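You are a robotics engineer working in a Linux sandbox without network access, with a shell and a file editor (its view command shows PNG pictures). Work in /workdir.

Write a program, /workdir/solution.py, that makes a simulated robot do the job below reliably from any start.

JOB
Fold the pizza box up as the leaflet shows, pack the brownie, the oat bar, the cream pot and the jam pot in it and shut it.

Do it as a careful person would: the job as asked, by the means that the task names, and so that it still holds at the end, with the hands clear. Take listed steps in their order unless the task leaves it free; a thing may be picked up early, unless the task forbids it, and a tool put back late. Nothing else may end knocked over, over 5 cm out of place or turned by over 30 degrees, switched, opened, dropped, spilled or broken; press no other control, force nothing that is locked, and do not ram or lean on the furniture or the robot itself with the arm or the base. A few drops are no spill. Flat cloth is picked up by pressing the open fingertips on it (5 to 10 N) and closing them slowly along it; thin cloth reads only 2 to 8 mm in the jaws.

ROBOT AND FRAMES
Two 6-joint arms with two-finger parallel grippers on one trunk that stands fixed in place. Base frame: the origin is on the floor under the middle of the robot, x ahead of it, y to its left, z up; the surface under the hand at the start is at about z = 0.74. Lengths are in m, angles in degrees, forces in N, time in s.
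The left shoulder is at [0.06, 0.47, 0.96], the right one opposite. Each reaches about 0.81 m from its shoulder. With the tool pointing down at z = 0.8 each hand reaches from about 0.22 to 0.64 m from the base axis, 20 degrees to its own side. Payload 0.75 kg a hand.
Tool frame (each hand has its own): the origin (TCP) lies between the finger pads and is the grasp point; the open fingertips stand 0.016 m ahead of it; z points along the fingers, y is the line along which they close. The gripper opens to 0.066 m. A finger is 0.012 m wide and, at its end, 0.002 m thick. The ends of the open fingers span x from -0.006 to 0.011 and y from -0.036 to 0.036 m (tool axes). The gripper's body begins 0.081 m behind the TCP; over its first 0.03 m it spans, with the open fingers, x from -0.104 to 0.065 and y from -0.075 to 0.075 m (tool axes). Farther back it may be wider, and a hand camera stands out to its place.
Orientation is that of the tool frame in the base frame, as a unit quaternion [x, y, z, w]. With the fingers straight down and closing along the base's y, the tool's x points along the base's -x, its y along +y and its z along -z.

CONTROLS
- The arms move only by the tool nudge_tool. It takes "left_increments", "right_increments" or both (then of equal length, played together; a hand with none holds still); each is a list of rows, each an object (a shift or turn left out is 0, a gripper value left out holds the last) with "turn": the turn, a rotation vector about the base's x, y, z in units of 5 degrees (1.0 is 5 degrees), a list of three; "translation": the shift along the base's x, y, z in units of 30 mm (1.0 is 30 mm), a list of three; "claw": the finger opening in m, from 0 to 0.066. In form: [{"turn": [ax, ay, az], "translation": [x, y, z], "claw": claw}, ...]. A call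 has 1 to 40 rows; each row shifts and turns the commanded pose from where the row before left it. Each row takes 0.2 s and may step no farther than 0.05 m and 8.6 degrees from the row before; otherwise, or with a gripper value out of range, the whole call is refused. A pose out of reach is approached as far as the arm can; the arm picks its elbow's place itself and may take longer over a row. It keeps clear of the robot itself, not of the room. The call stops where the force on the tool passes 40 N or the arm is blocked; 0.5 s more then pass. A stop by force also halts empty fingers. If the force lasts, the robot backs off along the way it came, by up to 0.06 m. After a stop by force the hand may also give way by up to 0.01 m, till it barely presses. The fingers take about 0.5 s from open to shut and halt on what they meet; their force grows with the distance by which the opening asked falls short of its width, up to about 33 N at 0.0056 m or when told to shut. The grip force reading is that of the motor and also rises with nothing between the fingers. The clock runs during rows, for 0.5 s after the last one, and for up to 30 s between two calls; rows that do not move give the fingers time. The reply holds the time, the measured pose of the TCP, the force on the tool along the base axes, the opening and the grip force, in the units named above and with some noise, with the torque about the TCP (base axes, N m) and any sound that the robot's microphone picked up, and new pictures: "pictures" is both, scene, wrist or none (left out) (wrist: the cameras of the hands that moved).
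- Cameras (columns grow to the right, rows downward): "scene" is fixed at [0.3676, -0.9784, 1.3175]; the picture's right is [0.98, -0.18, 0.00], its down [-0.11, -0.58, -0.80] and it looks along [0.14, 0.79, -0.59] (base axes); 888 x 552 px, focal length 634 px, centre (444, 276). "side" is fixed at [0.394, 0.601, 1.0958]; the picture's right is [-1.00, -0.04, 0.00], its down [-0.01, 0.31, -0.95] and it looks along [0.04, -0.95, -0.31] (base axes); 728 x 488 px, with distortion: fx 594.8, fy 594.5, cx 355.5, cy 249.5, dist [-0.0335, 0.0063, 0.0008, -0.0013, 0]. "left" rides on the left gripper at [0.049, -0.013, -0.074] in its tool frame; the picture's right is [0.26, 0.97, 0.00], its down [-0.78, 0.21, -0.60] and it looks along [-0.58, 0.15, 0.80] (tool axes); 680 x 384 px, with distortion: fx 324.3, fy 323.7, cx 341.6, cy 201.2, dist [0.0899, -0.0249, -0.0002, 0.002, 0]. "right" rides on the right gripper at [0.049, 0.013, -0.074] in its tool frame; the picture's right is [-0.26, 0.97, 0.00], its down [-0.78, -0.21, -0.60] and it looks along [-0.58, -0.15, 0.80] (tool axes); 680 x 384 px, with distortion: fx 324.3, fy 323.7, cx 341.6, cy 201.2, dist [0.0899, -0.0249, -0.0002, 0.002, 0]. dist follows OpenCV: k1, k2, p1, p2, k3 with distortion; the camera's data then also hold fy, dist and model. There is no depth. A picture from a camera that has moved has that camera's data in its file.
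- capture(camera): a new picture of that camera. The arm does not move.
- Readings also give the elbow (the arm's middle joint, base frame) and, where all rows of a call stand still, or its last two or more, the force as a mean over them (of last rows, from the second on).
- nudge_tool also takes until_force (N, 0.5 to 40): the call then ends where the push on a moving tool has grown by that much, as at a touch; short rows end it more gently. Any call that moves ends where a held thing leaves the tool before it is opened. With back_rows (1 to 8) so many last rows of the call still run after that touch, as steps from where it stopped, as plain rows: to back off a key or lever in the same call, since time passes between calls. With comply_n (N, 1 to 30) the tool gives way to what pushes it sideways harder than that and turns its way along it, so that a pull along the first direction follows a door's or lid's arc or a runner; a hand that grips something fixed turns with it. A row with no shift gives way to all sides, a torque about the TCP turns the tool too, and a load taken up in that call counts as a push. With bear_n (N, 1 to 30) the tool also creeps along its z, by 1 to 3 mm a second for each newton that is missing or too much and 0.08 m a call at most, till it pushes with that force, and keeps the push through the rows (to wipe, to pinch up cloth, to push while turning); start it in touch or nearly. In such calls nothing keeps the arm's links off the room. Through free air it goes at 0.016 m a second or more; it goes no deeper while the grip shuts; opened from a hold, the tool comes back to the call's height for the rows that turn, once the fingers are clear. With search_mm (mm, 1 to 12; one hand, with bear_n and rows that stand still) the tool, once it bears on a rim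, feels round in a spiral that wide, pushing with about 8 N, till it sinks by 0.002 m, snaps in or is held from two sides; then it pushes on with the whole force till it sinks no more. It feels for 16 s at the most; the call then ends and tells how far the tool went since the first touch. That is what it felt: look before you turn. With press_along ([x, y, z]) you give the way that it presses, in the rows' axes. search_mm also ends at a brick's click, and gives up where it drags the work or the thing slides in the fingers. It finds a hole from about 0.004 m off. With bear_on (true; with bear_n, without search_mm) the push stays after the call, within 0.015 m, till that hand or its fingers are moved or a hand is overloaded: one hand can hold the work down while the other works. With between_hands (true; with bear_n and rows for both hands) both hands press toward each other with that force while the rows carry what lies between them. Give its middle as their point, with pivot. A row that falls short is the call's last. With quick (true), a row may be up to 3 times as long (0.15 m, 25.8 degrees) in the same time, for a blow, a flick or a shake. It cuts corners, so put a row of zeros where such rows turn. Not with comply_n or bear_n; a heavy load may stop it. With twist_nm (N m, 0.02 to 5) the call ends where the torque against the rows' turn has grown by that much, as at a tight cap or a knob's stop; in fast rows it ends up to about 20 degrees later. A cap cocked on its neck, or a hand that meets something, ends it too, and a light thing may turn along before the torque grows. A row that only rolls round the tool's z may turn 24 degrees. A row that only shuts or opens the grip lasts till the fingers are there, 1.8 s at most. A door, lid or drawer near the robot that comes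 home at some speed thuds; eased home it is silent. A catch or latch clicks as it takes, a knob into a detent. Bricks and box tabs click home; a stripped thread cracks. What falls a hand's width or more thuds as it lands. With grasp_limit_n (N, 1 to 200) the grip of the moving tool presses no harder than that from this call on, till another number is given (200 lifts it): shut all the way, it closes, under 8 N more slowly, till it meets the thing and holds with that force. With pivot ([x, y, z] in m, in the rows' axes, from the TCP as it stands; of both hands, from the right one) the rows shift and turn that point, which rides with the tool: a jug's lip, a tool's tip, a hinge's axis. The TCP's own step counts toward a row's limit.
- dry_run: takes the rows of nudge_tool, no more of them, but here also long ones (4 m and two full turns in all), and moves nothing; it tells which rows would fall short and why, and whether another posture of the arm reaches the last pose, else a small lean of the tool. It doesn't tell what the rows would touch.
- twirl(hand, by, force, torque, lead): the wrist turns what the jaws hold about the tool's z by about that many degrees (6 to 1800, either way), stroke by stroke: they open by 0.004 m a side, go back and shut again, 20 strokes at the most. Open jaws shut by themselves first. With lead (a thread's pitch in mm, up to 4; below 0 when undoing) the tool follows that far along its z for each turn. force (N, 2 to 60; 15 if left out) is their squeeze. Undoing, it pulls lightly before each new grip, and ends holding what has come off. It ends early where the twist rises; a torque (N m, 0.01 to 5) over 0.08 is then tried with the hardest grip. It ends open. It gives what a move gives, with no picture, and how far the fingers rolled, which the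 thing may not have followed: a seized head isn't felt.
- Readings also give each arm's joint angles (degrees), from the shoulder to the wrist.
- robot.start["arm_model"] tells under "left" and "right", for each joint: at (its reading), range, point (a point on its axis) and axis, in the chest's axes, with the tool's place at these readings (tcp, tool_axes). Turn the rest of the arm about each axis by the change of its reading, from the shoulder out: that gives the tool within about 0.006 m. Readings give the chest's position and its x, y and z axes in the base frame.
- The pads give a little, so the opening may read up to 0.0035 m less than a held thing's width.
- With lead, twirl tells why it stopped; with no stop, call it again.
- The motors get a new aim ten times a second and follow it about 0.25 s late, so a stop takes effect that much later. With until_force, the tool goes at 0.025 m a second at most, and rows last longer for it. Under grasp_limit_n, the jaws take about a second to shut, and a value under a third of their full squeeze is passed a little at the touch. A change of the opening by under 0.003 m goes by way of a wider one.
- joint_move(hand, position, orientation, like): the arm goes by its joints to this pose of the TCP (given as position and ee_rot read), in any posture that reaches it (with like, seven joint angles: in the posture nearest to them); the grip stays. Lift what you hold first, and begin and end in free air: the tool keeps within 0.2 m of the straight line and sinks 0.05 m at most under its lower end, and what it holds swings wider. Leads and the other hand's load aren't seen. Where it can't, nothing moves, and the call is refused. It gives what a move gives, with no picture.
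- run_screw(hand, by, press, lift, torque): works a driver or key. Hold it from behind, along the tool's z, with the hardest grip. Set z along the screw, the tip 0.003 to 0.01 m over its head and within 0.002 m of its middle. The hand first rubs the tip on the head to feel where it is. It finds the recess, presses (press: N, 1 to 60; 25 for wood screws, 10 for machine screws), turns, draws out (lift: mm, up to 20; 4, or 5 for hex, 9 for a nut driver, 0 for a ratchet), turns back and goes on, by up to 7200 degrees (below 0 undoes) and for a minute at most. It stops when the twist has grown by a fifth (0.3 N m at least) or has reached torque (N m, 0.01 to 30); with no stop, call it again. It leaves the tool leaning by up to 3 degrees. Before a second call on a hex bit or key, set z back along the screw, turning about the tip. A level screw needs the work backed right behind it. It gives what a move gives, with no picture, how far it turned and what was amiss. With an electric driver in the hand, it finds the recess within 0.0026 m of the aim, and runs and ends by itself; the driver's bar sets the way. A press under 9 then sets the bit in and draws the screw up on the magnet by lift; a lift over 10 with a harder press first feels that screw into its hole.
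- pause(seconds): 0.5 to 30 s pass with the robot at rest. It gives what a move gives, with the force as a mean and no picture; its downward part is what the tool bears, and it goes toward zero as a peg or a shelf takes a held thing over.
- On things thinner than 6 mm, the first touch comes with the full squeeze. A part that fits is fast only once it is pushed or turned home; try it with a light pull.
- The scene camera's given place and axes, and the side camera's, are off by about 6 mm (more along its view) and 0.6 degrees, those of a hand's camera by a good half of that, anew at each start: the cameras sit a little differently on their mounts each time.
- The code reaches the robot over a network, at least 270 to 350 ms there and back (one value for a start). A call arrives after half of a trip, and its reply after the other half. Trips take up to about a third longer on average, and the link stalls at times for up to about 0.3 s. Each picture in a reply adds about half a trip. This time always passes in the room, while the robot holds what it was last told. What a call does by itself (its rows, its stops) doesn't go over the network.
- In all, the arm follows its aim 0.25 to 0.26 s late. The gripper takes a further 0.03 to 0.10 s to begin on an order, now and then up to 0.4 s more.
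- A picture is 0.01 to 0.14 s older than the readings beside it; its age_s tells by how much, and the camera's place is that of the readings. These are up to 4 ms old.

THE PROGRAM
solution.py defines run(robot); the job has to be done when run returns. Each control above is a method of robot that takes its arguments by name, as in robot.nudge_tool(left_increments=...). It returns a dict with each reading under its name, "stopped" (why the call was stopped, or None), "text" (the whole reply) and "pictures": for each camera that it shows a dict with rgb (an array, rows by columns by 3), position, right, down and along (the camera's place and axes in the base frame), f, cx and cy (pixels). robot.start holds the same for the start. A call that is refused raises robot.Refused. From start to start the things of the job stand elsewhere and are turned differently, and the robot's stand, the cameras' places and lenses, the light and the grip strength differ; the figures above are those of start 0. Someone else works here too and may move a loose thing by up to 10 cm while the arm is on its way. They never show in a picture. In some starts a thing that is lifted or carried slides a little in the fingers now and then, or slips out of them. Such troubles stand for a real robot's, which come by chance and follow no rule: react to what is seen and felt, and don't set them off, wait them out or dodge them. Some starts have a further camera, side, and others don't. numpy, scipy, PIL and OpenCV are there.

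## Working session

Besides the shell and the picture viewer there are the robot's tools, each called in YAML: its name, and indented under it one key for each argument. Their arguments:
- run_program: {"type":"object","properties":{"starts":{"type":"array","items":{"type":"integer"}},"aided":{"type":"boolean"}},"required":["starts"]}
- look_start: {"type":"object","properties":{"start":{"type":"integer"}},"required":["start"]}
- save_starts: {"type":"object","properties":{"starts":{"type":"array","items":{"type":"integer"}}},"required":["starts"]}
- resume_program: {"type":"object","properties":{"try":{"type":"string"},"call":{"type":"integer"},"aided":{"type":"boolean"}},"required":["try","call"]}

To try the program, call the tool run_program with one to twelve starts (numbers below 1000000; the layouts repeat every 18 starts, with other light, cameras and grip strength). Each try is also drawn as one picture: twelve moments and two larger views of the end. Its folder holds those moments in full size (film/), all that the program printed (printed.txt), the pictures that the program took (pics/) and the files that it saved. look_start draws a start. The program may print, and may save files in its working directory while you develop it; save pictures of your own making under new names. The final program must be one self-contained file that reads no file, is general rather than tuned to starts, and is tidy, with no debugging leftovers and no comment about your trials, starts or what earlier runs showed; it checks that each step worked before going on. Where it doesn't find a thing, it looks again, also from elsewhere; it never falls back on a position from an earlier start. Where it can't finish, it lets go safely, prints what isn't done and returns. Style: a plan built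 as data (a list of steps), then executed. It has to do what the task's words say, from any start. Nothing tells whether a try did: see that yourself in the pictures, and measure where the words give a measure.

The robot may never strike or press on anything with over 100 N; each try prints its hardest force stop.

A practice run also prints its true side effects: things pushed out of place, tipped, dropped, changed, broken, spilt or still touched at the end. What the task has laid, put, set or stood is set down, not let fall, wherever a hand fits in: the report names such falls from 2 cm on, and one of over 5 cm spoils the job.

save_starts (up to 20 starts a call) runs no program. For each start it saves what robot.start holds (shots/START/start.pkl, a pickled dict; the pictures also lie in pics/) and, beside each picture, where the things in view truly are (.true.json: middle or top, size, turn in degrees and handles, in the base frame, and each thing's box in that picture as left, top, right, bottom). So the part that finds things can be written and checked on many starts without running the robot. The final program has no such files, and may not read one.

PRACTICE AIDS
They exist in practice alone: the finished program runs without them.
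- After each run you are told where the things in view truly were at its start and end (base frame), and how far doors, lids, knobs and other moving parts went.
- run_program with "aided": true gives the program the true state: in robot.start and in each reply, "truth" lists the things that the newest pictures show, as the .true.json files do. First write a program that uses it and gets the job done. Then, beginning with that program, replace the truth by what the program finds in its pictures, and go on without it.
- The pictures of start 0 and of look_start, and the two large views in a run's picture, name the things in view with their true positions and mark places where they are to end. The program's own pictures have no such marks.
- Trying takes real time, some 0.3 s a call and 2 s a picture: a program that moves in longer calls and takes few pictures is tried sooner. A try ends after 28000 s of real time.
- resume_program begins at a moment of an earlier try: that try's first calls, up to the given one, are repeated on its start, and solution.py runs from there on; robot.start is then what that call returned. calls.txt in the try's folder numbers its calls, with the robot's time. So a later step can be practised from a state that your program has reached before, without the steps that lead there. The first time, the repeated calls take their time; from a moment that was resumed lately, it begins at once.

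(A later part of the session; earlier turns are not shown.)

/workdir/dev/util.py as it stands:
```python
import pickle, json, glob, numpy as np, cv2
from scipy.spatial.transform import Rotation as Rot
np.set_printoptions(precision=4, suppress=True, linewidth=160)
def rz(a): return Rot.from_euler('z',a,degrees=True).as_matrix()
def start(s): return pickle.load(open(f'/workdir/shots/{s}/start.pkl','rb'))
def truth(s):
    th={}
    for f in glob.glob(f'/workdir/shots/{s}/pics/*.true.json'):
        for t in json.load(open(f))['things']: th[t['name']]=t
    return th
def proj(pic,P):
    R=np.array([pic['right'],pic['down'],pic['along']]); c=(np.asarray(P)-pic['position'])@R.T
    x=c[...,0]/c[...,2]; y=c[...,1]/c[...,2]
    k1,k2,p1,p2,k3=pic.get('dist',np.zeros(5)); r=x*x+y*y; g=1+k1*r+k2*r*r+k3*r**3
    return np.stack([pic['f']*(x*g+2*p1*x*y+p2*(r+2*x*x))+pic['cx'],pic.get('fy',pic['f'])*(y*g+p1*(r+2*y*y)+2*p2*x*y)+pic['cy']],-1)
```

```bash
cd /workdir/dev; cat src/m5_fold.py
```

```text
FRONT = 'front wall', 'wall top', 'inner wall'
SIDES = 'right side', 'left side'
# For each flap: its length from the crease, where along the crease the hand takes it, and how far the hand may lean.
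FLAPS = {'right side': (43.3, 0, 42), 'left side': (43.3, 0, 42), 'wall top': (47.7, 0, 42), 'front wall': (44.6, 0, 42),
         'right lid wing': (35.8, 236, 39), 'left lid wing': (35.8, -236, 39), 'lid flap': (33.4, 0, 39)}


def wrench(force, lever, torque=0):
    return np.r_[force, np.cross(lever, force) + torque]


def in_steps(openings):
    """These openings, ending at the last one, with no change of under 3 mm."""
    steps = [openings[-1]]
    for opening in openings[-2::-1]:
        steps.append(opening if opening - steps[-1] > 3.2 else steps[-1])
    return steps[::-1]


class Section:
    """A cut across a crease, for the right hand to work in: u runs outward from the crease, v up from the table.
    The inner fingertip is the pin that holds the card down; the hand's lean is toward it."""

    def __init__(self, job, name):
        self.job, self.arm, self.name = job, job.right, name
        self.length, self.along, self.most = FLAPS[name]
        self.side = self.arm.easier(self.trial)

    def trial(self, side):
        self.side = side
        return [self.pose((-10, 4), lean, 50) for lean in (0, self.most)]

    @property
    def frame(self):
        panel = PANELS[self.name]
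        R = np.array([panel.out, np.cross(Z, panel.out), Z]).T
        return self.job.sight.box @ Pose(panel.crease * [1, 1, 0] + self.along * R[:, 1], R)

    def pose(self, pin, lean, opening):
        R = turn(-Y, lean)
        return self.frame @ Pose(vec(pin[0], 0, pin[1]) + R[:, 0] * opening / 2, R @ down(90 * self.side))

    def astride(self, angle, radius):
        """The pose with the fingers either side of the flap, reaching to that radius."""
        R = turn(-Y, angle - 90)
        return self.frame @ Pose(2.5 * Z + R[:, 2] * radius, R @ down(90 * self.side))

    def push(self, pose, at, press, inward=0, moment=0):
        frame = self.frame
        return wrench(frame.R @ vec(-inward, 0, -press), frame([at[0], 0, at[1]]) - pose.p, -moment * frame.R[:, 1])

    def tips(self):
        """Where the inner and the outer fingertip are."""
        now = self.frame.inv() @ self.arm.pose
        half = now.R[:, 1] * np.sign(now.R[0, 1]) * self.arm.width / 2
        return (now.p - half)[::2], (now.p + half)[::2]

    def lean(self):
        inner, outer = self.tips()
        return np.degrees(np.arctan2(*(outer - inner)[::-1]))

    def outer_face(self, angle, radius):
        c, s = np.cos(np.radians(angle)), np.sin(np.radians(angle))
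        return np.multiply.outer(radius, [c, s]) + CARD / 2 * vec(s, 1 - c)

    def opening(self, angle, inside, lean):
        """The opening at which the outer finger touches the flap."""
        c, s = np.cos(np.radians(lean)), np.sin(np.radians(lean))
        points = self.outer_face(angle, np.linspace(0, self.length, 60)) - [-inside, CARD]
        depth = points @ [-s, c]
        return (points @ [c, s] - 0.087 * depth)[depth >= min(0, depth.max())].max()

    def descend(self, pose, wide=0):
        out = wide * self.frame.R[:, 0]
        self.arm.move(pose + (62 + 1.6 * wide) * Z + out, pose + 30 * Z + out, pose + 13 * Z, step=15)
        self.arm.settle(pose + 6 * Z, tries=2)
        self.arm.move(pose + 0.5 * Z, step=4, free=False)

    def bear(self, pin, lean, opening, press, inward=0, at=None, **options):
        pose = self.pose(pin, lean, opening)
        return self.arm.move(pose, push=self.push(pose, at or pin, press, inward), free=False, **options)


def prise(cut, inside):
    """Get the outer fingertip below the edge of a flap that lies flat: lift the edge a little by friction, let go,
    and use the gap that the crease leaves. Returns the pin's place and the lean with both fingertips down."""
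    arm, pin = cut.arm, (-inside, CARD)
    cut.descend(cut.pose((-inside, 5), -4.3, OPEN))
    cut.bear((-inside, 5), -4.3, OPEN, 16, at=(OPEN - inside, 0), wait=2)
    table = cut.tips()[1][1]
    cut.bear(pin, -0.7, OPEN, 22, wait=1)
    card = cut.tips()[0][1]
    pin, opening = (-inside, card), inside + cut.length - 2.5
    level = -np.degrees((card - table) / opening)
    cut.bear(pin, level, OPEN, 24, wait=2)
    cut.bear(pin, level, opening, 24, claw=opening - 14, wait=5, grasp_limit_n=8)
    opening = arm.width
    wide = min(OPEN, opening + 4)
    cut.bear(pin, level + 3.2 * cut.length / opening, opening, 24)
    cut.bear(pin, level + 3.2 * cut.length / opening, wide, 24, claw=wide, wait=2)
    cut.bear(pin, level, wide, 24, wait=1)
    return pin, level, opening


def bite(cut, inside, start, end):
    """Fold a flap from one angle to another with one hand: the pin holds the card, the outer finger takes
    the flap's edge, and the hand leans and shuts so as to follow it."""
    job, arm = cut.job, cut.arm
    most = min(cut.most, np.degrees(np.arcsin(min(1, 23 / inside))))
    while most > 15 and arm.solve(cut.pose((-inside - 8, 0), most, 20))[1] > 1:
        most -= 2
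    press, inward = (24, 5) if start < 45 else (21, 3)
    if start == 0 and cut.name != 'front wall':
        pin, level, opening = prise(cut, inside)
    else:
        pin, level, opening = (-inside, 3.4), -2 if start < 12 else -0.5, cut.opening(start, inside, 0) - 1
        cut.descend(cut.pose(pin, level, OPEN), 9 if start < 30 and cut.name == 'front wall' else 0)
        cut.bear(pin, level, OPEN, press, wait=2)
    if start < 25:
        cut.bear(pin, level, opening, press, inward, claw=opening - 13, wait=3, grasp_limit_n=11)
        if start < 12 and cut.name != 'front wall':
            inside = arm.width + 2 - cut.length
    angles = np.linspace(start, end, int((end - start) / 5) + 2)[1:]
    rising = np.minimum(most, level + 0.96 * cut.length / (cut.length + min(inside, 18)) * (angles - start))
    flat = [np.degrees(np.arctan2(*(cut.outer_face(angle, cut.length - 11) - pin)[::-1])) for angle in angles]
    leans = np.where(angles > 135, np.minimum(rising, flat), rising)
    openings = np.array([cut.opening(angle, inside, lean) - 1 for angle, lean in zip(angles, leans)])
    short = np.maximum(np.interp(rising, [8, 25], [7, 0.5 if start >= 12 else 4]), np.interp(angles, [90, 115, 150, 165], [0, 2.5, 2.5, 0]))
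    claws = np.array(in_steps([arm.claw, *(openings - short)])[1:])
    for part, grip in ((rising <= 10, 10), ((rising > 10) & (rising <= 24), 7), ((rising > 24) & (rising < most), 7), (rising >= most, 7)):
        if part.any():
            path, lean = [cut.pose(pin, *stage) for stage in zip(leans[part], openings[part])], leans[part][-1]
            reply = arm.move(*path, claw=claws[part], push=cut.push(path[-1], pin, press, inward, 100 + 3 * lean), free=False, grasp_limit_n=grip, wait=2 * part[-1])
            if reply['stopped']:
                lean = cut.lean()
                break
    else:
        job.call('pause', seconds=8 if end > 90 else 2)
    if lean < most and end > 135:
        lean = most
        arm.move(cut.pose(pin, lean, arm.width), push=cut.push(arm.goal, pin, press), free=False, spin=4)
    release(cut, pin, lean, min(OPEN, max(arm.width + 12, cut.opening(0.62 * (end - 13.5), inside, lean) + 8)))


def release(cut, pin, lean, wide):
    """Let a flap spring back: open the hand with the pin kept in its place, then lift it off."""
    arm = cut.arm
    for _ in range(4):
        openings = np.linspace(arm.width, wide, max(2, int((wide - arm.width) / 5)) + 1)[1:]
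        path = [arm.goal] * 3 + [cut.pose(pin, lean, opening) for opening in openings]
        if not arm.move(*path, claw=[arm.claw_sent] * 3 + [*openings], push=cut.push(arm.goal, pin, 13), free=False, grasp_limit_n=5)['stopped']:
            break
    clear = arm.goal + 45 * turn(-cut.frame.R[:, 1], lean / 2) @ Z
    arm.move(arm.goal, arm.goal + 3 * Z, clear, cut.pose((-25, 85), 0, OPEN), claw=[wide] * 3 + [OPEN], grasp_limit_n=200)


def see_bent(job, name, start, end, others):
    """See where a crease has come to rest after being bent from start to end; others are the ranges of creases that moved with it."""
    rest = max(start, 0.62 * (end - 13.5) + 3)
    job.sight.doubt(folds={name: (rest, 1)})
    job.look({name: (start - 6, rest + 17), **others}, 10)
    if start > 0 and job.sight.angles[name] < start - 2:
        job.look({name: (-2, start + 6)}, 2)


def fold(job, name, least, most):
    """Fold a flap, over to most at the farthest, till it stays at least so far up by itself."""
    sight = job.sight
    for attempt in range(10):
        if sight.angles[name] >= least - 2 * max(0, attempt - 4):
            return
        if name == 'front wall' and sight.angles[name] < 12:
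            fold(job, 'wall top', 50, 113)
        keep_station(job)
        cut = Section(job, name)
        job.hover(lambda: cut.pose((-25, 85), 0, OPEN))
        start = sight.angles[name] * (sight.angles[name] > 9)
        u, v = cut.outer_face(start, cut.length)
        inside = 4.5 if name == 'front wall' and start < 12 else min(22 if start < 12 else 46, 60.5 - u + 0.087 * v)
        rolled = start + 42 * (1 + min(inside, 18) / cut.length) + 4
        end = min(most, rolled if rolled < 80 else 130 if inside < 30 else 180)
        bite(cut, inside, start, end)
        if name == 'wall top':
            sight.doubt(folds={'inner wall': (2, 2)})
        if name == 'front wall':
            see_bent(job, name, start, end, {'wall top': (0, 72), **dict.fromkeys(SIDES, (70, 90))})
        else:
            # A side that is folded far over presses its ears on the card below, which bends them outward.
            ears = [ear for ear in NAMES if 'ear' in ear and PANELS[ear].parent == name and end > 100]
            see_bent(job, name, start, end, dict.fromkeys(ears, (-44, 2)))
            sight.doubt(folds=dict.fromkeys(ears, (np.interp(sight.angles[name], [82, 86, 93], [-1, -10, -38]), 4)))
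    raise Trouble(f'the {name} does not stay up')


def swing_ear(job, name, start, end):
    """Turn an ear about its upright crease: the pin stands where the ear is to go, and the outer finger brings it there."""
    sight, arm = job.sight, job.right
    inward, back = -X * (1 if 'right' in name else -1), Y * (1 if 'front' in name else -1)
    hinge = -86.5 * inward - 88 * back
    top = hinge - 40 * np.cos(np.radians(sight.angles[PANELS[name].parent])) * inward

    def way(angle):
        return np.sin(np.radians(angle)) * inward - np.cos(np.radians(angle)) * back

    tilt, radius, beyond = (30, 42, 7) if end > 135 else (0, 36, 10)
    pin = hinge + radius * way(end + beyond) + (4 + tilt / 15) * Z
    angles, grips = np.linspace(start, end, 15), []
    for angle in angles:
        face = way(angle - 90)
        touch = top + (hinge - top) * min(1, max(0, (angle - 70) / 67)) + (radius - 6 + 6 * max(0, angle) / end) * way(angle) + 1.5 * face + pin * Z
        touch = touch + face * (12 - tilt / 5) * abs(np.cross(unit(touch - pin), face)[2]) * min(1, (end - angle) / 30)
        span = np.linalg.norm(touch - pin)
        grips.append((unit(touch - pin), np.clip(span - 3.5 * min(1, span / 20), 3, OPEN)))
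    ways, claws = [grip[0] for grip in grips], np.array(in_steps([grip[1] for grip in grips]))
    first = unit(ways[0] + 0.25 * (claws[0] > 50 and not tilt) * way(start - 90))

    def pose(line, opening, side):
        R = turn(np.cross(line, Z), 4) @ turn(line, tilt * np.cross(back, inward)[2])
        return sight.box @ Pose(pin + R @ line * opening / 2, R @ down(np.degrees(np.arctan2(line[1], line[0])) + 90 * side))

    def press(at):
        return wrench(-12 * Z, sight.box(pin) - at.p)

    side = arm.easier(lambda s: [pose(ways[i], claws[i], s) for i in (0, 7, 14)])
    job.hover(lambda: pose(first, OPEN, side) + 75 * Z)
    landing = pose(first, OPEN, side)
    arm.move(landing + 60 * Z, landing + 13 * Z, step=15)
    arm.settle(landing + 6 * Z, tries=2)
    arm.move(landing + 0.5 * Z, step=4, free=False)
    arm.move(landing, wait=2, push=press(landing), free=False)
    path = [pose(line, opening, side) for line, opening in zip(ways, claws)]
    arm.move(*path, claw=claws, push=press(path[-1]), free=False, wait=1, spin=5)
    job.call('pause', seconds=6 if end > 100 else 1)
    last = max(1, np.sum(angles < 0.62 * end - 12) - 1)
    arm.move(*path[last:-1][::-1], claw=claws[last:-1][::-1], push=press(path[last]), free=False, wait=1)
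    arm.move(arm.goal + 3 * Z, push=np.zeros(6), free=False)
    arm.move(arm.goal + 65 * Z, arm.goal + 75 * Z, claw=[arm.claw, OPEN], step=15)


def fold_ear(job, name, least, most):
    """Turn an ear in, over to most at the farthest, till it stays at least so far in by itself."""
    wall = PANELS[name].parent
    for _ in range(5):
        start = job.sight.angles[name]
        if start >= least:
            return
        keep_station(job)
        end = 78 if start < 12 else 130 if start < 62 else most
        swing_ear(job, name, min(start - 6, -22) if start < 12 else start - 6, end)
        see_bent(job, name, start, end, {wall: np.clip(job.sight.angles[wall] + vec(-10, 9), 70, 91)})
    raise Trouble(f'the {name} does not stay in')


def set_station(job, x, y, yaw, within=28):
    """Choose where the box is to lie for the next creases to be in good reach; x counts from the table's edge."""
    job.station = vec(max(job.edge + x, 400), y, yaw, within)
    keep_station(job)


def make_room(job):
    """If the right side lies too near the robot or the table's edge for the hand, fold up the left side and draw the box away by that."""
    if job.sight.box([136, 0, 0])[0] < max(job.edge - 10, 240):
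        fold(job, 'left side', 70, 156)
        set_station(job, 165, -275, 175)


def keep_station(job):
    """Slide the box by a side to its station, if it has strayed."""
    sight, arm = job.sight, job.right
    side = 'right side' if sight.angles['right side'] > 60 else 'left side'
    if job.station is None:
        return
    target = Pose([*job.station[:2], sight.box.p[2]], turn(Z, job.station[2]))
    for _ in range(4):
        if np.linalg.norm(target.p[:2] - sight.box.p[:2]) < job.station[3] and abs(wrap(sight['box'][3] - job.station[2])) < job.station[3] / 3.5:
            return
        cut = Section(job, side)
        job.hover(lambda: cut.astride(90, 95))
        hold = cut.astride(sight.angles[side], 25)
        arm.move(hold + 40 * Z, hold, claw=30, step=10)
        arm.settle(hold)
        arm.move(arm.goal, claw=0, wait=3, free=False)
        arm.move(target @ sight.box.inv() @ hold, step=8, spin=3, free=False, wait=2)
        arm.move(arm.goal, claw=30, wait=3, free=False)
        sight.x[sight.index['box'][[0, 1, 3]]] = job.station[:3]
        arm.move(arm.goal + 40 * Z, cut.astride(90, 95), claw=[30, OPEN])
        job.look({side: sight.angles[side] + vec(-8, 8)}, 12)
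    raise Trouble('the box does not slide along')


def straighten(job, name):
    """Set a side wall upright again after its ears have pushed it out."""
    sight, arm = job.sight, job.right
    if sight.angles[name] >= 85:
        return
    cut = Section(job, name)
    job.hover(lambda: cut.astride(90, 95))
    hold = cut.astride(sight.angles[name], 25)
    arm.move(hold + 40 * Z, hold, claw=30, step=10)
    arm.move(arm.goal, claw=0, wait=3, free=False)
    arm.move(cut.astride(96, 24), spin=3, free=False, wait=3)
    arm.move(cut.astride(89, 25), cut.astride(89, 25), claw=[0, 30], spin=3, wait=3, free=False)
    arm.move(arm.goal + 40 * Z, cut.astride(90, 95), claw=[30, OPEN])
    job.look({name: (74, 96)})


def on_hook(wall, top, inner, radius):
    """A point on the inner wall's outer face, in the front wall's section."""
    return vec(0, CARD / 2) + 43.1 * polar(wall) + 7 * polar(wall + top) + radius * polar(wall + top + inner) + CARD / 2 * polar(wall + top + inner - 90)


def roll_over(cut):
    """Bring the inner wall over the ears with the inner finger, till the outer one can come down behind the front wall."""
    job, arm, opening = cut.job, cut.arm, 58
    start = wall, top, inner = [job.sight.angles[name] for name in FRONT]

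    def behind(angles, clear=0):
        way = sum(angles)
        lean = np.interp(way, [150, 178, 189], [30, 0, -12])
        return cut.pose(on_hook(*angles, 40.7) - 9 * polar(max(way, 150)) + 2 * polar(lean) + clear * polar(60), lean, opening)

    job.hover(lambda: behind(start, 30), claw=opening)
    arm.move(behind(start, 30), behind(start, 8), step=12, claw=opening)
    arm.settle(behind(start, 4))
    for angles in [(wall + 1, top + 12, 9), (62, top + 16, 10), (70, 80, 11), (80, 80, 13), (88, 82, 15), (91, 82, 16)]:
        if sum(angles) > sum(start):
            arm.move(behind(angles), step=4, wait=1)
    arm.move(cut.pose((-37, 41), -12, 51), cut.pose((-38, 40), -12, 44), claw=[51, 44], step=3, wait=1)


def roll_down(cut):
    """With the outer finger behind the front wall, lead the inner wall down past the ears in a light pinch."""
    press = 5
    for height, lean, opening in [(34, -9, 39), (26, -5, 34), (17, 0, 28), (5, 7, 26)]:
        for _ in range(5):
            cut.bear((2 - opening, height), lean, opening, press, claw=0, grasp_limit_n=6, step=3, wait=1)
            high = cut.tips()[0][1] - height
            press = np.clip(press + 0.7 * high, 0, 26)
            if high < 3:
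                break


def pinch_home(cut):
    """Pinch the two walls together, rocking the hand till the inner one has scraped over the floor."""
    arm = cut.arm
    for lean, press, outward in [(7, -2, 0), (7, -2, 0), (18, -2, 0), (6, -2, 0), (18, -2, 0), (6, -2, 0), (-14, 10, 0), (-14, 22, 12), (-14, 22, 18), (7, -2, 0)]:
        pin = 2 - arm.width, max(6, -np.sin(np.radians(lean)) * arm.width)
        cut.bear(pin, lean, arm.width - 1, press, -outward, (2, 0) if lean < 0 else pin, claw=0, grasp_limit_n=200, spin=3, wait=4)
        if arm.width < 13 or arm.width > 31 and lean < 10:
            break


def seat_tabs(cut):
    """Ease the pinch, so that the tabs can sink into their slots; stroke the two walls downward till both have clicked."""
    job, arm = cut.job, cut.arm
    for stroke in range(4):
        middle = np.mean(cut.tips(), 0)[0]
        cut.bear((middle - 4.5, 6), 0, 9, 14, grasp_limit_n=6, step=3, wait=6)
        arm.move(cut.pose((middle - 9, 7), 0, 18), claw=18, push=np.zeros(6), free=False, wait=4)
        if job.clicks >= 2 or stroke == 3:
            return
        arm.move(cut.pose((middle - 9, 27), 0, 18), step=6)
        arm.move(arm.goal, claw=0, free=False, wait=5, grasp_limit_n=12 + 6 * stroke)
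        cut.bear((middle - 4.5, 14), 0, 9, 16 + 5 * stroke, step=3, wait=2)


def let_walls_go(cut):
    arm = cut.arm
    arm.move(arm.goal, claw=min(OPEN, arm.width + 11), wait=3, free=False, grasp_limit_n=200)
    arm.move(arm.goal + 75 * Z, cut.pose((-25, 105), 0, OPEN), claw=[arm.claw, OPEN], step=12)


def see_hook(job, top, inner):
    """See how the unlocked front walls stand, thought to be about so far bent."""
    job.sight.doubt(folds={'front wall': (50, 1), 'wall top': (top, 1), 'inner wall': (inner, 1), 'right front ear': (84, 2), 'left front ear': (84, 2)})
    job.look({'front wall': (5, 75), 'wall top': (5, 75), 'inner wall': (-2, 70)}, 12)


def unroll(cut):
    """Open out walls that have sprung back into a hook, by pinching them from within and without."""
    job, arm = cut.job, cut.arm
    job.hover(lambda: cut.pose((-22, 105), 0, OPEN))
    arm.move(cut.pose((-22, 80), 0, OPEN), cut.pose((-22, 20), 0, OPEN), step=12)
    arm.move(cut.pose((-12, 20), 8, 25), claw=25, free=False, wait=3)
    arm.move(cut.pose((-1.5, 28), 0, 3), claw=0, free=False, step=5, wait=3)
    job.call('pause', seconds=10)
    arm.move(cut.pose((-12, 28), 0, 50), claw=50, free=False, step=4, wait=2)
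    let_walls_go(cut)
    see_hook(job, 20, 28)


def lock_front(job):
    """Roll the front wall over the ears and lock its tabs in the floor. Left unlocked, it would lean out over the table."""
    sight = job.sight
    for _ in range(5):
        for side in SIDES:
            straighten(job, side)
        cut, job.clicks = Section(job, 'front wall'), 0
        roll_over(cut)
        roll_down(cut)
        pinch_home(cut)
        if 6 < cut.arm.width < 16:
            seat_tabs(cut)
        let_walls_go(cut)
        sight.doubt(folds={'front wall': (89.5, 0.5), 'wall top': (81, 1), 'inner wall': (99, 1), 'right front ear': (88, 2), 'left front ear': (88, 2)})
        job.look(dict.fromkeys(SIDES, (80, 94)), 12)
        leaning = folded({**sight.angles, 'front wall': 55})['front wall'](np.mgrid[-70:71:7, -133:-120:3, 0:1].reshape(3, -1).T)
        if card_share(job, job.picture('right'), leaning) < 0.4:
            return
        see_hook(job, 55, 25)
        keep_station(job)
        fold(job, 'front wall', 40, 93)
        if sight.angles['wall top'] + sight.angles['inner wall'] > 70:
            unroll(Section(job, 'front wall'))
        keep_station(job)
    raise Trouble('the tabs do not stay in their slots')
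```

```bash
cd /workdir/dev; cat src/m6_lid.py; cat src/dev.py | head -110; cat t49.py; cat v.py
```

```text
# The left hand's opening while it straddles the crease between the lid and its flap.
SPAN = 28


def lid_pose(rise, wall=90):
    """The lid's pose in the box frame, with its plane so far up from lying open: first the back wall turns, up to wall, then the lid on it."""
    return folded({**dict.fromkeys(NAMES, 0), 'back wall': min(rise, wall), 'lid': max(0, rise - wall)})['lid']


def poke(job, y, z, opening=0):
    """The pose with the left hand's lower fingertip here, coming down from in front of the box; more steeply when open."""
    tilt = 35 if opening else 45
    return job.sight.box @ Pose([10, *(vec(y, z) + opening / 2 * polar(tilt))], turn(X, tilt) @ down(0))


def face_front(job):
    """Bring the left hand in front of the box, and see where the box lies from there."""
    job.left.travel(poke(job, -130, 110), claw=OPEN)
    job.sight.doubt(2, 0.5)
    job.sight.update(job.picture('left'))


def hold_front(job):
    """Press on the front wall with the left hand, to keep the box down and in its place."""
    arm = job.left
    job.right.park()
    calibrate(job, arm)
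    face_front(job)
    arm.move(poke(job, -101, 74), poke(job, -82.4, 53), claw=0, step=10)
    arm.settle(poke(job, -82.4, 51))
    arm.move(poke(job, -82.4, 44.6), push=wrench(-13 * Z, 0 * Z), wait=2, free=False)
    job.sight.doubt(folds={'wall top': (90, 3), 'inner wall': (89, 3)})


def let_go(job):
    arm = job.left
    arm.move(arm.goal + 4 * Z, push=np.zeros(6), free=False, wait=1)
    arm.move(arm.goal + 20 * Z, poke(job, -150, 130), step=15)
    arm.park()


def lift_lid(job):
    """Lift the lid by its left wing, far enough for it to stay clear of the table."""
    sight, arm = job.sight, job.right

    def grip(rise):
        return sight.box @ Pose(lid_pose(rise)(vec(-80, 255, 20)), turn(X, min(0.4 * rise, 25)) @ down(-90))

    for _ in range(3):
        start = max(0, sight.angles['back wall'])
        job.hover(lambda: grip(start) + 80 * Z)
        arm.move(grip(start) + 35 * Z, grip(start), claw=30, step=12)
        arm.settle(grip(start))
        arm.move(arm.goal, claw=0, wait=5, free=False, grasp_limit_n=10)
        arm.move(*map(grip, np.arange(start + 3, 73, 3)), free=False, wait=10)
        arm.move(*map(grip, range(69, 29, -3)), free=False, wait=2)
        arm.move(arm.goal, claw=30, wait=3, free=False, grasp_limit_n=200)
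        arm.move(arm.goal + 60 * Z, arm.goal + 100 * Z, claw=[30, OPEN])
        sight.doubt(folds={'lid': (0, 4), 'left lid wing': (92, 4)})
        job.look({'back wall': (0, 50)}, 3)
        if sight.angles['back wall'] + sight.angles['lid'] > 12:
            return
    raise Trouble('the lid does not come up')


def behind_lid(job, rise, out=0):
    """The pose with the right fingertips on the lid's outside, near its far edge."""
    tilt = np.interp(rise, [90, 160], [45, 25])
    corner = 4.8 * abs(np.sin(np.radians(180 - rise - tilt)))
    return job.sight.box @ Pose(lid_pose(rise)(vec(0, np.interp(rise, [120, 160], [285, 255]) + out, -corner)), turn(X, -tilt) @ down(-90))


def push_lid(job, start, end, **options):
    return job.right.move(*(behind_lid(job, rise) for rise in np.linspace(start, end, int(abs(end - start) / 3) + 2)[1:]), **options)


def swing_lid(job, end, **options):
    """Get behind the lid with the right hand and push it over."""
    start = np.clip(job.sight.angles['back wall'] + job.sight.angles['lid'] - 16, 8, 90)
    job.right.travel(behind_lid(job, start, 65), claw=44, height=1020)
    job.right.move(behind_lid(job, start), step=15)
    return push_lid(job, start, end, **options)


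def swing_bent_lid(job):
    """Push over a lid whose crease has set: near the crease at first, or it would give there and leave the back wall leaning."""
    def touch(wall, lid, y=158, clear=0):
        return job.sight.box @ Pose(lid_pose(wall + lid, wall)(vec(0, y, -3.4 - clear)), turn(X, -45) @ down(-90))

    start = job.sight.angles['back wall'] - 10, job.sight.angles['lid']
    job.right.travel(touch(*start, clear=35), claw=44, height=1020)
    return job.right.move(*(touch(*angles) for angles in np.linspace(start, (90, 66), 16)), touch(90, 68, 190, 2), behind_lid(job, 160), step=8)


def raise_lid(job):
    """Fold the back wall up against the ears, and let the lid come back to where it stands open by itself."""
    swing_lid(job, 125, wait=10)
    push_lid(job, 125, 50)
    job.right.move(behind_lid(job, 50, 70))
    job.sight.doubt(folds={'back wall': (40, 1), 'lid': (12, 4), 'right back ear': (88, 3), 'left back ear': (88, 3)})
    job.overlook()
    job.look({'back wall': (20, 70)}, 3)


def tuck_flap(job):
    """Bring the lid down with the right hand and take it over with the left, one fingertip on the lid and one on its flap.
    Then, with the right hand standing behind the box as a stop, lead the flap down behind the front wall."""
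    sight, right, left = job.sight, job.right, job.left

    def stop(back, z):
        return sight.box @ Pose([0, 105.4 + back, z], turn(X, -3) @ down(-90))

    face_front(job)
    left.move(poke(job, -126, 70), poke(job, -106, 33), poke(job, -97.5, 27), claw=0, step=12)
    left.settle(poke(job, -95.4, 27))
    if (swing_bent_lid(job) if sight.angles['lid'] > 30 else swing_lid(job, 160))['stopped']:
        raise Trouble('the lid is jammed')
    right.settle(behind_lid(job, 160))
    left.move(poke(job, -119, 44), poke(job, -129, 79), poke(job, -115, 105, SPAN), poke(job, -90, 98, SPAN), claw=[0, 0, SPAN, SPAN], step=12)
    left.settle(poke(job, -87, 95, SPAN))
    left.move(poke(job, -85, 84, SPAN), step=4)
    left.settle(poke(job, -85, 84, SPAN), tries=2)
    right.move(right.goal + 25 * Z, stop(30, 95), stop(20, 25), stop(16, 6), step=20)
    right.settle(stop(0, 4))
    right.move(stop(0, 0), push=wrench(-18 * Z, 0 * Z), free=False, wait=2)
    for y, z in [(-80, 77), (-78, 68), (-78, 58), (-79, 49.5), (-86, 49.5)]:
        left.move(poke(job, y, z, SPAN), step=5)
        left.settle(poke(job, y, z, SPAN))
    right.move(right.goal + 3 * Z, push=np.zeros(6), free=False)
    right.move(stop(15, 20), stop(70, 50), stop(90, 130))


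def flap_is_in(job):
    """Whether the lid is down and the front wall's top shows as a bright strip before the flap."""
    sight, picture = job.sight, job.picture('left')
    if card_share(job, picture, lid_pose(173)(np.mgrid[-70:71:7, 150:300:7, 0:1].reshape(3, -1).T)) < 0.7:
        return False
    pixels = picture.project((sight.eye(picture).inv() @ sight.box)(np.moveaxis(np.mgrid[-60:61:3, -98:-80, 46:47], 0, -1)[:, :, 0]))
    level = (picture.blue * (1 - 0.5 * picture.wood))[picture.at(pixels[picture.shows(pixels).all(1)])].sum(0) + 1
    return (level[:-3] / level[3:]).max() > 1.35


def leave_lid(job):
    job.left.move(poke(job, -100, 62, SPAN), poke(job, -135, 100, SPAN), poke(job, -150, 130), claw=[SPAN, SPAN, OPEN], step=15)
    job.left.park()


def press_lid(job):
    """Press the lid home with the right hand, while the left one goes."""
    right = job.right
    right.travel(behind_lid(job, 160) + 20 * Z, claw=44)
    right.move(behind_lid(job, 168), step=15)
    push_lid(job, 168, 178)
    right.settle(behind_lid(job, 178))
    if job.left.claw < OPEN:
        leave_lid(job)
    push_lid(job, 178, 181)
    right.settle(behind_lid(job, 181))
    right.move(right.goal + 10 * Z, right.goal + 60 * Z, step=10)


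def see_lid(job):
    """How far over the lid lies with the hands off it: 180 is shut. While a snack shows, it has sprung open."""
    sight = job.sight
    job.overlook()
    picture = job.picture('right')
    if any(spot(sight, picture, snack, snack.pose, 30)[0] > LIKELY for snack in job.snacks.values() if snack.pose):
        sight.doubt(folds={'back wall': (50, 1), 'lid': (49, 4), 'lid flap': (66, 8)})
        job.look({'back wall': (30, 80)}, 12)
    else:
        sight.doubt(folds={'back wall': (87.5, 1.5), 'lid': (92, 1), 'lid flap': (87, 3)})
        job.look({'lid': (40, 94)}, 8)
    return sight.angles['back wall'] + sight.angles['lid']


def shut_lid(job):
    """Tuck the flap in and press the lid home, till it stays shut with both hands away."""
    rise, presses = 0, 0
    for _ in range(5):
        if rise < 168:
            tuck_flap(job)
        tucked = rise >= 168 or flap_is_in(job)
        if tucked:
            press_lid(job)
            presses += 1
        else:
            leave_lid(job)
        rise = see_lid(job)
        if tucked and rise > (178 if presses == 1 else 174):
            job.right.park()
            return
    raise Trouble('the lid does not stay shut')


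import pickle, time, os, traceback
np.set_printoptions(precision=1, suppress=True, linewidth=220)
SH={'right side':'RS','left side':'LS','right front ear':'RFE','left front ear':'LFE','right back ear':'RBE','left back ear':'LBE','front wall':'FW','wall top':'WT','inner wall':'IW','back wall':'BW','right lid wing':'RW','left lid wing':'LW','lid flap':'LF'}
class Dev:
    log=[]; n=0; states={}; th={}; new={}; job=None; tag=''; loud=False; cut=None; show=(); split=0
Dev.say=print; Dev.last=['','']
def print(*a):
    t=' '.join(map(str,a)); Dev.last.append(t); open('dev.txt','a').write(t+'\n')
def _call(self, control, **kw):
    rep=Dev.call0(self,control,**kw); Dev.n+=1; Dev.job=self
    keep={k:v for k,v in rep.items() if k!='pictures'}
    if rep.get('pictures'): keep['pictures']={c:{**d,'rgb':cv2.imencode('.jpg',np.asarray(d['rgb']),[1,96,cv2.IMWRITE_JPEG_SAMPLING_FACTOR,cv2.IMWRITE_JPEG_SAMPLING_FACTOR_444])[1]} for c,d in rep['pictures'].items()}
    Dev.log.append((Dev.tag,keep,(control,kw,(self.sight.x.copy(),self.sight.P.copy()) if rep.get('pictures') else None),Dev.n))
    Dev.new={t['name']:t for t in rep.get('truth',[])} if rep.get('pictures') else {}; Dev.th.update(Dev.new)
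    return rep
Dev.call0=Cell.call; Cell.call=_call
def truth(name): return Dev.th.get('pizza box '+name,{}).get('now',np.nan)
def _send(self,rows,free,**kw):
    loud=Dev.loud==3 or (Dev.loud and not free and (Dev.loud==2 or 'grasp_limit_n' in kw))
    if loud and Dev.split and len(rows)>Dev.split:
        for i in range(0,len(rows),Dev.split):
            rep=_send(self,rows[i:i+Dev.split],free,**kw)
            if rep['stopped']: break
        return rep
    if loud: kw.setdefault('pictures','wrist')
    goal=self.goal; rep=Dev.send0(self,rows,free,**kw)
    extra=' | '.join(l for l in rep['text'].split('\n') if not l.startswith(('left','right','clock','chest','stopped','stops so','picture','truth')) and l.strip())[:150]
    if 'out of reach' in rep['text']: print('  SHORT',Dev.n,Dev.tag,[v for k,v in rep.items() if 'out of reach' in k])
    if loud or rep["stopped"] or 'sound' in rep['text']:
        if Dev.cut and self.name=='right':
            a,b=Dev.cut.tips(); where=f"in{a} out{b} F={(self.reading('wrist_force')@Dev.cut.frame.R).round()} q4={self.q[3]:.0f},{self.q[4]:.0f}"
        else:
            B=self.job.sight.box; now=self.pose; where=f"p={B.inv()(now.p)} d={(now.p-goal.p)@B.R} dr={rotvec(now.R@goal.R.T)@B.R} F={(self.reading('wrist_force')@B.R).round()}"
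        print(Dev.n,Dev.tag,self.name[0],where,f"w={self.width:.1f} g={self.reading('finger_force'):.0f}",(rep['stopped'] or '')[:80],extra,(' '.join(f'{SH.get(n,n)}={truth(n)}' for n in Dev.show) if Dev.show else tstr()) if rep.get('pictures') else '')
    return rep
Dev.send0=Arm.send; Arm.send=_send
def _sec(self,job,name):
    Dev.sec0(self,job,name); Dev.cut=self
Dev.sec0=Section.__init__; Section.__init__=_sec
def _look(self,ranges=None,shift=6):
    t=time.process_time(); n=Dev.n; Dev.look0(self,ranges,shift); S=self.sight
    b=Dev.th.get('pizza box'); err=f"box={S['box'][[0,1,3]].round()}"+(f" e={S['box'][:2]-np.array(b['centre'][:2])*1000}" if b else '')
    bad=' '.join(f'{SH.get(k,k)}={S.angles[k]:.0f}/{truth(k):.0f}' for k in NAMES if k in (ranges or {}) or abs(S.angles[k]-truth(k))>4)
    if ranges or Dev.n>n+2 or bad: print('  see',Dev.n,Dev.tag,'RETRY'*(Dev.n>n+2),bad,err,'t=%.0f'%self.reply['clock'])
    mark(self,None)
Dev.look0=Job.look; Job.look=_look
def _spot(sight,picture,snack,near,span):
    score,pose=Dev.spot0(sight,picture,snack,near,span); t=Dev.th.get(snack.name); e=''
    if t and score>.2:
        c=1000*np.array(t['centre']); e=f"e={(pose.p-c)[:2]} eyaw={(rotvec(pose.R)[2]-t['yaw']+snack.symmetry/2)%snack.symmetry-snack.symmetry/2:.0f} z={c[2]:.0f} tilt={t['tilt']} inbox={sight.box.inv()(pose.p)[:2].round()}"
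    print('  spot',Dev.n,Dev.tag,picture.camera[0],snack.name,span,'%.2f'%score,pose.p.round(),e); return score,pose
Dev.spot0=spot; spot=_spot
def _carry(job,arm,snack,take,leave,clear):
    print('  carry',Dev.n,arm.name,snack.name,'tilt %.0f'%np.degrees(np.arccos(-take.R[2,2])),'room %.0f'%room(job,snack,take),'t=%.0f'%job.reply['clock']); Dev.snack=snack; v=Dev.carry0(job,arm,snack,take,leave,clear); Dev.snack=None
    if not v: print('  NOTCARRIED',Dev.n,snack.dropped)
    return v
Dev.carry0=carry; carry=_carry; Dev.snack=None
def _flat(job,snack):
    v=Dev.flat0(job,snack); t=Dev.th.get(snack.name)
    print('  FLAT',v,Dev.n,snack.name,snack.pose and (snack.pose(snack.size[2]/2*Z),round(snack.tilt)),t and (1000*np.array(t['centre']),t['tilt'],t['yaw'])); return v
Dev.flat0=lies_flat; lies_flat=_flat
def _mo(sight,pictures,snack):
    v=Dev.mo0(sight,pictures,snack); print('  make_out %.2f'%v[0],v[1].R[2].round(2).tolist()); return v
Dev.mo0=make_out; make_out=_mo
def _share(job,picture,points):
    v=Dev.share0(job,picture,points); print('  share',Dev.n,Dev.tag,'%.2f'%v,tstr()); return v
Dev.share0=card_share; card_share=_share
def tstr():
    out=' '.join(f"{SH.get(n[10:],n[10:])}={t['now']:.0f}" for n,t in sorted(Dev.th.items()) if 'now' in t and abs(t['now'])>.5)
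    if 'pizza box' in Dev.th:
        b=Dev.th['pizza box']; out+=f" box={np.array(b['centre'])*1000} {b['yaw']} tilt={b['tilt']}"
    return out
def tag(t): Dev.tag=t
def snap(job,cam='scene'): return job.picture(cam)
def mark(job,name=''):
    S=job.sight
    Dev.states[Dev.n]=dict(x=S.x.copy(),P=S.P.copy(),reply={k:v for k,v in job.reply.items() if k!='pictures'},th=dict(Dev.th),
        extra={k:v for k,v in vars(job).items() if k not in('robot','reply','sight','left','right','snacks') and not callable(v)},
        snacks={k:v.pose and (v.pose.p,v.pose.R) for k,v in job.snacks.items()},
        arms={a.name:dict(slack=a.slack,claw=a.claw,q_goal=a.q_goal,load=a.load,goal=(a.goal.p,a.goal.R),aim=(a.aim.p,a.aim.R)) for a in(job.left,job.right)})
    if name is not None: print('MARK',Dev.n,name,'t=%.0f'%job.reply['clock'])
def restore(robot,run,n):
    import glob
    d=[f for f in sorted(glob.glob(f'/workdir/runs/{run}*/states.pkl'))][0]; Dev.states=pickle.load(open(d,'rb')); st=Dev.states[n]; Dev.states={k:v for k,v in Dev.states.items() if k<=n}
    class R:
        start={**st['reply'],**robot.start}
        def __getattr__(s,k): return getattr(robot,k)
    job=Job(R()); job.sight.x,job.sight.P=st['x'],st['P']; Dev.n=n; Dev.th=st['th']; vars(job).update(st['extra']); job.snacks=snacks()
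    for k,v in st.get('snacks',{}).items(): job.snacks[k].pose=v and Pose(*v)
    for a in(job.left,job.right):
        v=dict(st['arms'][a.name]); v['claw_sent']=v['claw']; v['goal']=Pose(*v['goal']); v['aim']=Pose(*v['aim']); vars(a).update(v)
    return job
def steps(job,plan,loud=()):
    for f,*args in plan:
        Dev.loud=3*(f.__name__ in loud)
        tag(' '.join([f.__name__[:5]]+[SH.get(a,a) for a in args[:1] if isinstance(a,str)])); Dev.cut=None; f(job,*args); mark(job,Dev.tag)
def run(robot):
    try: main(robot)
    except Trouble as e: print('TROUBLE',Dev.n,Dev.tag,e)
    except Exception: print('CRASH',Dev.n,Dev.tag,traceback.format_exc()[-900:])
    finally:
        snap(Dev.job)
        print('END',tstr()); os.rename('dev.txt','dev.log') if os.path.exists('dev.txt') else 0; Dev.say(Dev.last[-2][:250],Dev.last[-1][:200],sep='\n')
        Dev.log.append(('start',dict(robot.start),None,-1))
        pickle.dump(Dev.log,open('log.pkl','wb')); pickle.dump(Dev.states,open('states.pkl','wb'))


from off import *
cases=[('100_start75','oat bar',(685,687,697)),('100_start56','oat bar',(724,736,738)),('100_start81','jam pot',(712,718,720)),('099_start83','oat bar',(675,677,679)),('100_start41','brownie',(782,784,796))]
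def carry(job,arm,snack,take,leave,clear):
    B=job.sight.box; print('   ',arm.name,'take',B.inv()(take.p),arm.solve(take)[0],'leave',leave.p,'lean',-leave.R[:,2],'x',leave.R[:,0],arm.solve(leave)[0],clear,'tilt after %.0f'%np.degrees(np.arccos((leave@take.inv()@snack.pose).R[2,2])),'room',room(job,snack,take))
import off; off.carry=carry
Arm.travel=Arm.settle=lambda *a,**k:0
for rn,name,ns in cases:
    log=load(rn); job=cell(log); E=entries(log); job.edge=270
    ps=[pic(job,E[n]) for n in ns]; t=[tr(E[n])[name] for n in ns if name in tr(E[n])][0]; c=1000*np.array(t['centre']); sn=job.snacks[name]
    sn.pose=Pose([c[0]+20,c[1]-20,745]); score,sn.pose=make_out(job.sight,ps,sn); print(rn,name,score,sn.tilt); t0=time.time(); lay_flat(job,sn); print(sn.stays,time.time()-t0)
# usage: v.py run cols width  n:cam[:x0,y0,x1,y1] ...
import sys,glob
from util import *
r=sys.argv[1].split('_'); run=sorted(glob.glob(f'/workdir/runs/{int(r[0]):03d}_*'+(f'start{r[1]}' if r[1:] else '')))[0]; cols,w=int(sys.argv[2]),int(sys.argv[3])
log=pickle.load(open(run+'/log.pkl','rb')); ims=[]
ent={e[3] if len(e)>3 else i+1:e for i,e in enumerate(log)}
for a in sys.argv[4:]:
    t=a.split(':'); cam={'r':'right','l':'left','s':'scene','d':'side'}[t[1]]
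    ns=[int(t[0])] if '-' not in t[0] else range(int(t[0].split('-')[0]),int(t[0].split('-')[1])+1)
    for n in ns:
        if n not in ent or cam not in ent[n][1].get('pictures',{}): continue
        im=ent[n][1]['pictures'][cam]['rgb']; im=(im if im.ndim==3 else cv2.imdecode(im,1))[:,:,::-1]
        if len(t)>2: c=list(map(int,t[2].split(','))); im=im[c[1]:c[3],c[0]:c[2]]
        im=(255*(im/255.)**.8).astype(np.uint8)
        im=cv2.resize(im,(w,int(im.shape[0]*w/im.shape[1])),interpolation=cv2.INTER_AREA if w<im.shape[1] else cv2.INTER_CUBIC)
        cv2.putText(im,f'{n} {ent[n][0]}',(4,16),0,.55,(0,0,255),2); ims.append(im)
h=max(i.shape[0] for i in ims); ims=[np.pad(i,((0,h-i.shape[0]),(0,0),(0,0))) for i in ims]
while len(ims)%cols: ims.append(np.zeros_like(ims[0]))
cv2.imwrite('/workdir/dev/a.png',np.vstack([np.hstack(ims[r:r+cols]) for r in range(0,len(ims),cols)]))
```

```bash
cd /workdir/dev; grep -E "spot (73[3-9]|74[0-9]|75[0-9]|76[0-9]|77[0-9]|78[0-9])" ../runs/104_start128/dev.log | cut -c1-170; grep -E "spot (60[5-9]|61[0-9]|62[0-9]|63[0-9]|66[0-9])" ../runs/104_start127/dev.log | grep brownie | cut -c1-170; python3 v.py 104_128 3 450 735-746:r; cp a.png b.png; python3 v.py 104_127 3 450 607-619:l 664-669:l
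```

```text
  spot 740 pack jam pot r jam pot 100 0.77 [342. -78. 745.] e=[-1.3  7.4] eyaw=13 z=760 tilt=79 inbox=[  52. -139.]
  spot 740 pack jam pot r jam pot 100 0.49 [340. -83. 745.] e=[-3.3  2.4] eyaw=13 z=760 tilt=79 inbox=[  54. -134.]
  spot 740 pack jam pot r jam pot 100 0.57 [343. -88. 745.] e=[-0.3 -2.6] eyaw=13 z=760 tilt=79 inbox=[  52. -129.]
  spot 744 pack jam pot r jam pot 100 0.43 [341. -80. 745.] e=[-2.3  5.4] eyaw=13 z=760 tilt=79 inbox=[  52. -137.]
  spot 746 pack jam pot r jam pot 50 0.44 [342. -80. 745.] e=[-1.3  5.4] eyaw=13 z=760 tilt=79 inbox=[  51. -137.]
  spot 758 pack jam pot r jam pot 100 0.83 [319. -88. 745.] e=[-0.3  6.8] eyaw=4 z=760 tilt=79 inbox=[  75. -131.]
  spot 758 pack jam pot r jam pot 100 0.47 [320. -89. 745.] e=[0.7 5.8] eyaw=4 z=760 tilt=79 inbox=[  74. -130.]
  spot 758 pack jam pot r jam pot 100 0.47 [323. -97. 745.] e=[ 3.7 -2.2] eyaw=4 z=760 tilt=79 inbox=[  72. -121.]
  spot 762 pack jam pot r jam pot 100 0.43 [316. -94. 745.] e=[-3.3  0.8] eyaw=4 z=760 tilt=79 inbox=[  79. -125.]
  spot 767 pack jam pot r jam pot 50 0.46 [322. -90. 745.] e=[2.7 4.8] eyaw=4 z=760 tilt=79 inbox=[  73. -128.]
  spot 783 pack jam pot r jam pot 100 0.57 [ 373. -169.  743.] e=[3.4 1.5] eyaw=9 z=763 tilt=79 inbox=[ 30. -44.]
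  spot 786 pack cream pot l cream pot 100 0.72 [518. 172. 745.] e=[-1.  2.] eyaw=7 z=755 tilt=0 inbox=[-150. -369.]
  spot 789 pack cream pot l cream pot 50 0.66 [518. 172. 745.] e=[-1.  2.] eyaw=7 z=755 tilt=0 inbox=[-150. -369.]
  spot 612 pack brownie l brownie 100 0.62 [475.  19. 745.] e=[ 6.4 -5.9] eyaw=-7 z=765 tilt=34 inbox=[-100. -213.]
  spot 612 pack brownie l brownie 100 0.75 [473.  16. 745.] e=[ 4.4 -8.9] eyaw=-7 z=765 tilt=34 inbox=[ -98. -211.]
  spot 612 pack brownie l brownie 100 0.89 [471.  17. 745.] e=[ 2.4 -7.9] eyaw=-1 z=765 tilt=34 inbox=[ -96. -212.]
  spot 614 pack brownie l brownie 100 0.65 [475.  17. 745.] e=[ 6.4 -7.9] eyaw=-1 z=765 tilt=34 inbox=[-100. -211.]
  spot 619 pack brownie l brownie 50 0.57 [475.  16. 745.] e=[ 6.4 -8.9] eyaw=-6 z=765 tilt=34 inbox=[-100. -210.]
  spot 635 pack brownie l brownie 100 0.33 [472.  14. 745.] e=[ 6.4 -9.8] eyaw=1 z=768 tilt=108 inbox=[ -96. -209.]
  spot 635 pack brownie l brownie 100 0.37 [463.   3. 745.] e=[ -2.6 -20.8] eyaw=-6 z=768 tilt=108 inbox=[ -86. -199.]
  spot 635 pack brownie l brownie 100 0.34 [469.  12. 745.] e=[  3.4 -11.8] eyaw=-4 z=768 tilt=108 inbox=[ -93. -207.]
  spot 637 pack brownie l brownie 260 0.35 [464.   3. 745.] e=[ -1.6 -20.8] eyaw=-4 z=768 tilt=108 inbox=[ -87. -199.]
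  spot 639 pack brownie l brownie 260 0.21 [471. -10. 745.] e=[  5. -34.] eyaw=-16 z=768 tilt=108 inbox=[ -92. -185.]
  spot 661 pack brownie l brownie 260 0.33 [465.   4. 745.] e=[ -1. -20.] eyaw=-4 z=768 tilt=108 inbox=[ -88. -200.]
  spot 663 pack brownie l brownie 100 0.26 [467.  -2. 745.] e=[  1. -26.] eyaw=-24 z=768 tilt=108 inbox=[ -89. -193.]
  spot 669 pack brownie l brownie 100 0.33 [471.  14. 745.] e=[  5. -10.] eyaw=3 z=768 tilt=108 inbox=[ -95. -209.]
  spot 669 pack brownie l brownie 100 0.34 [464.   4. 745.] e=[ -2. -20.] eyaw=-6 z=768 tilt=108 inbox=[ -87. -200.]
  spot 669 pack brownie l brownie 100 0.31 [470.  13. 745.] e=[  4. -11.] eyaw=-6 z=768 tilt=108 inbox=[ -94. -208.]
```

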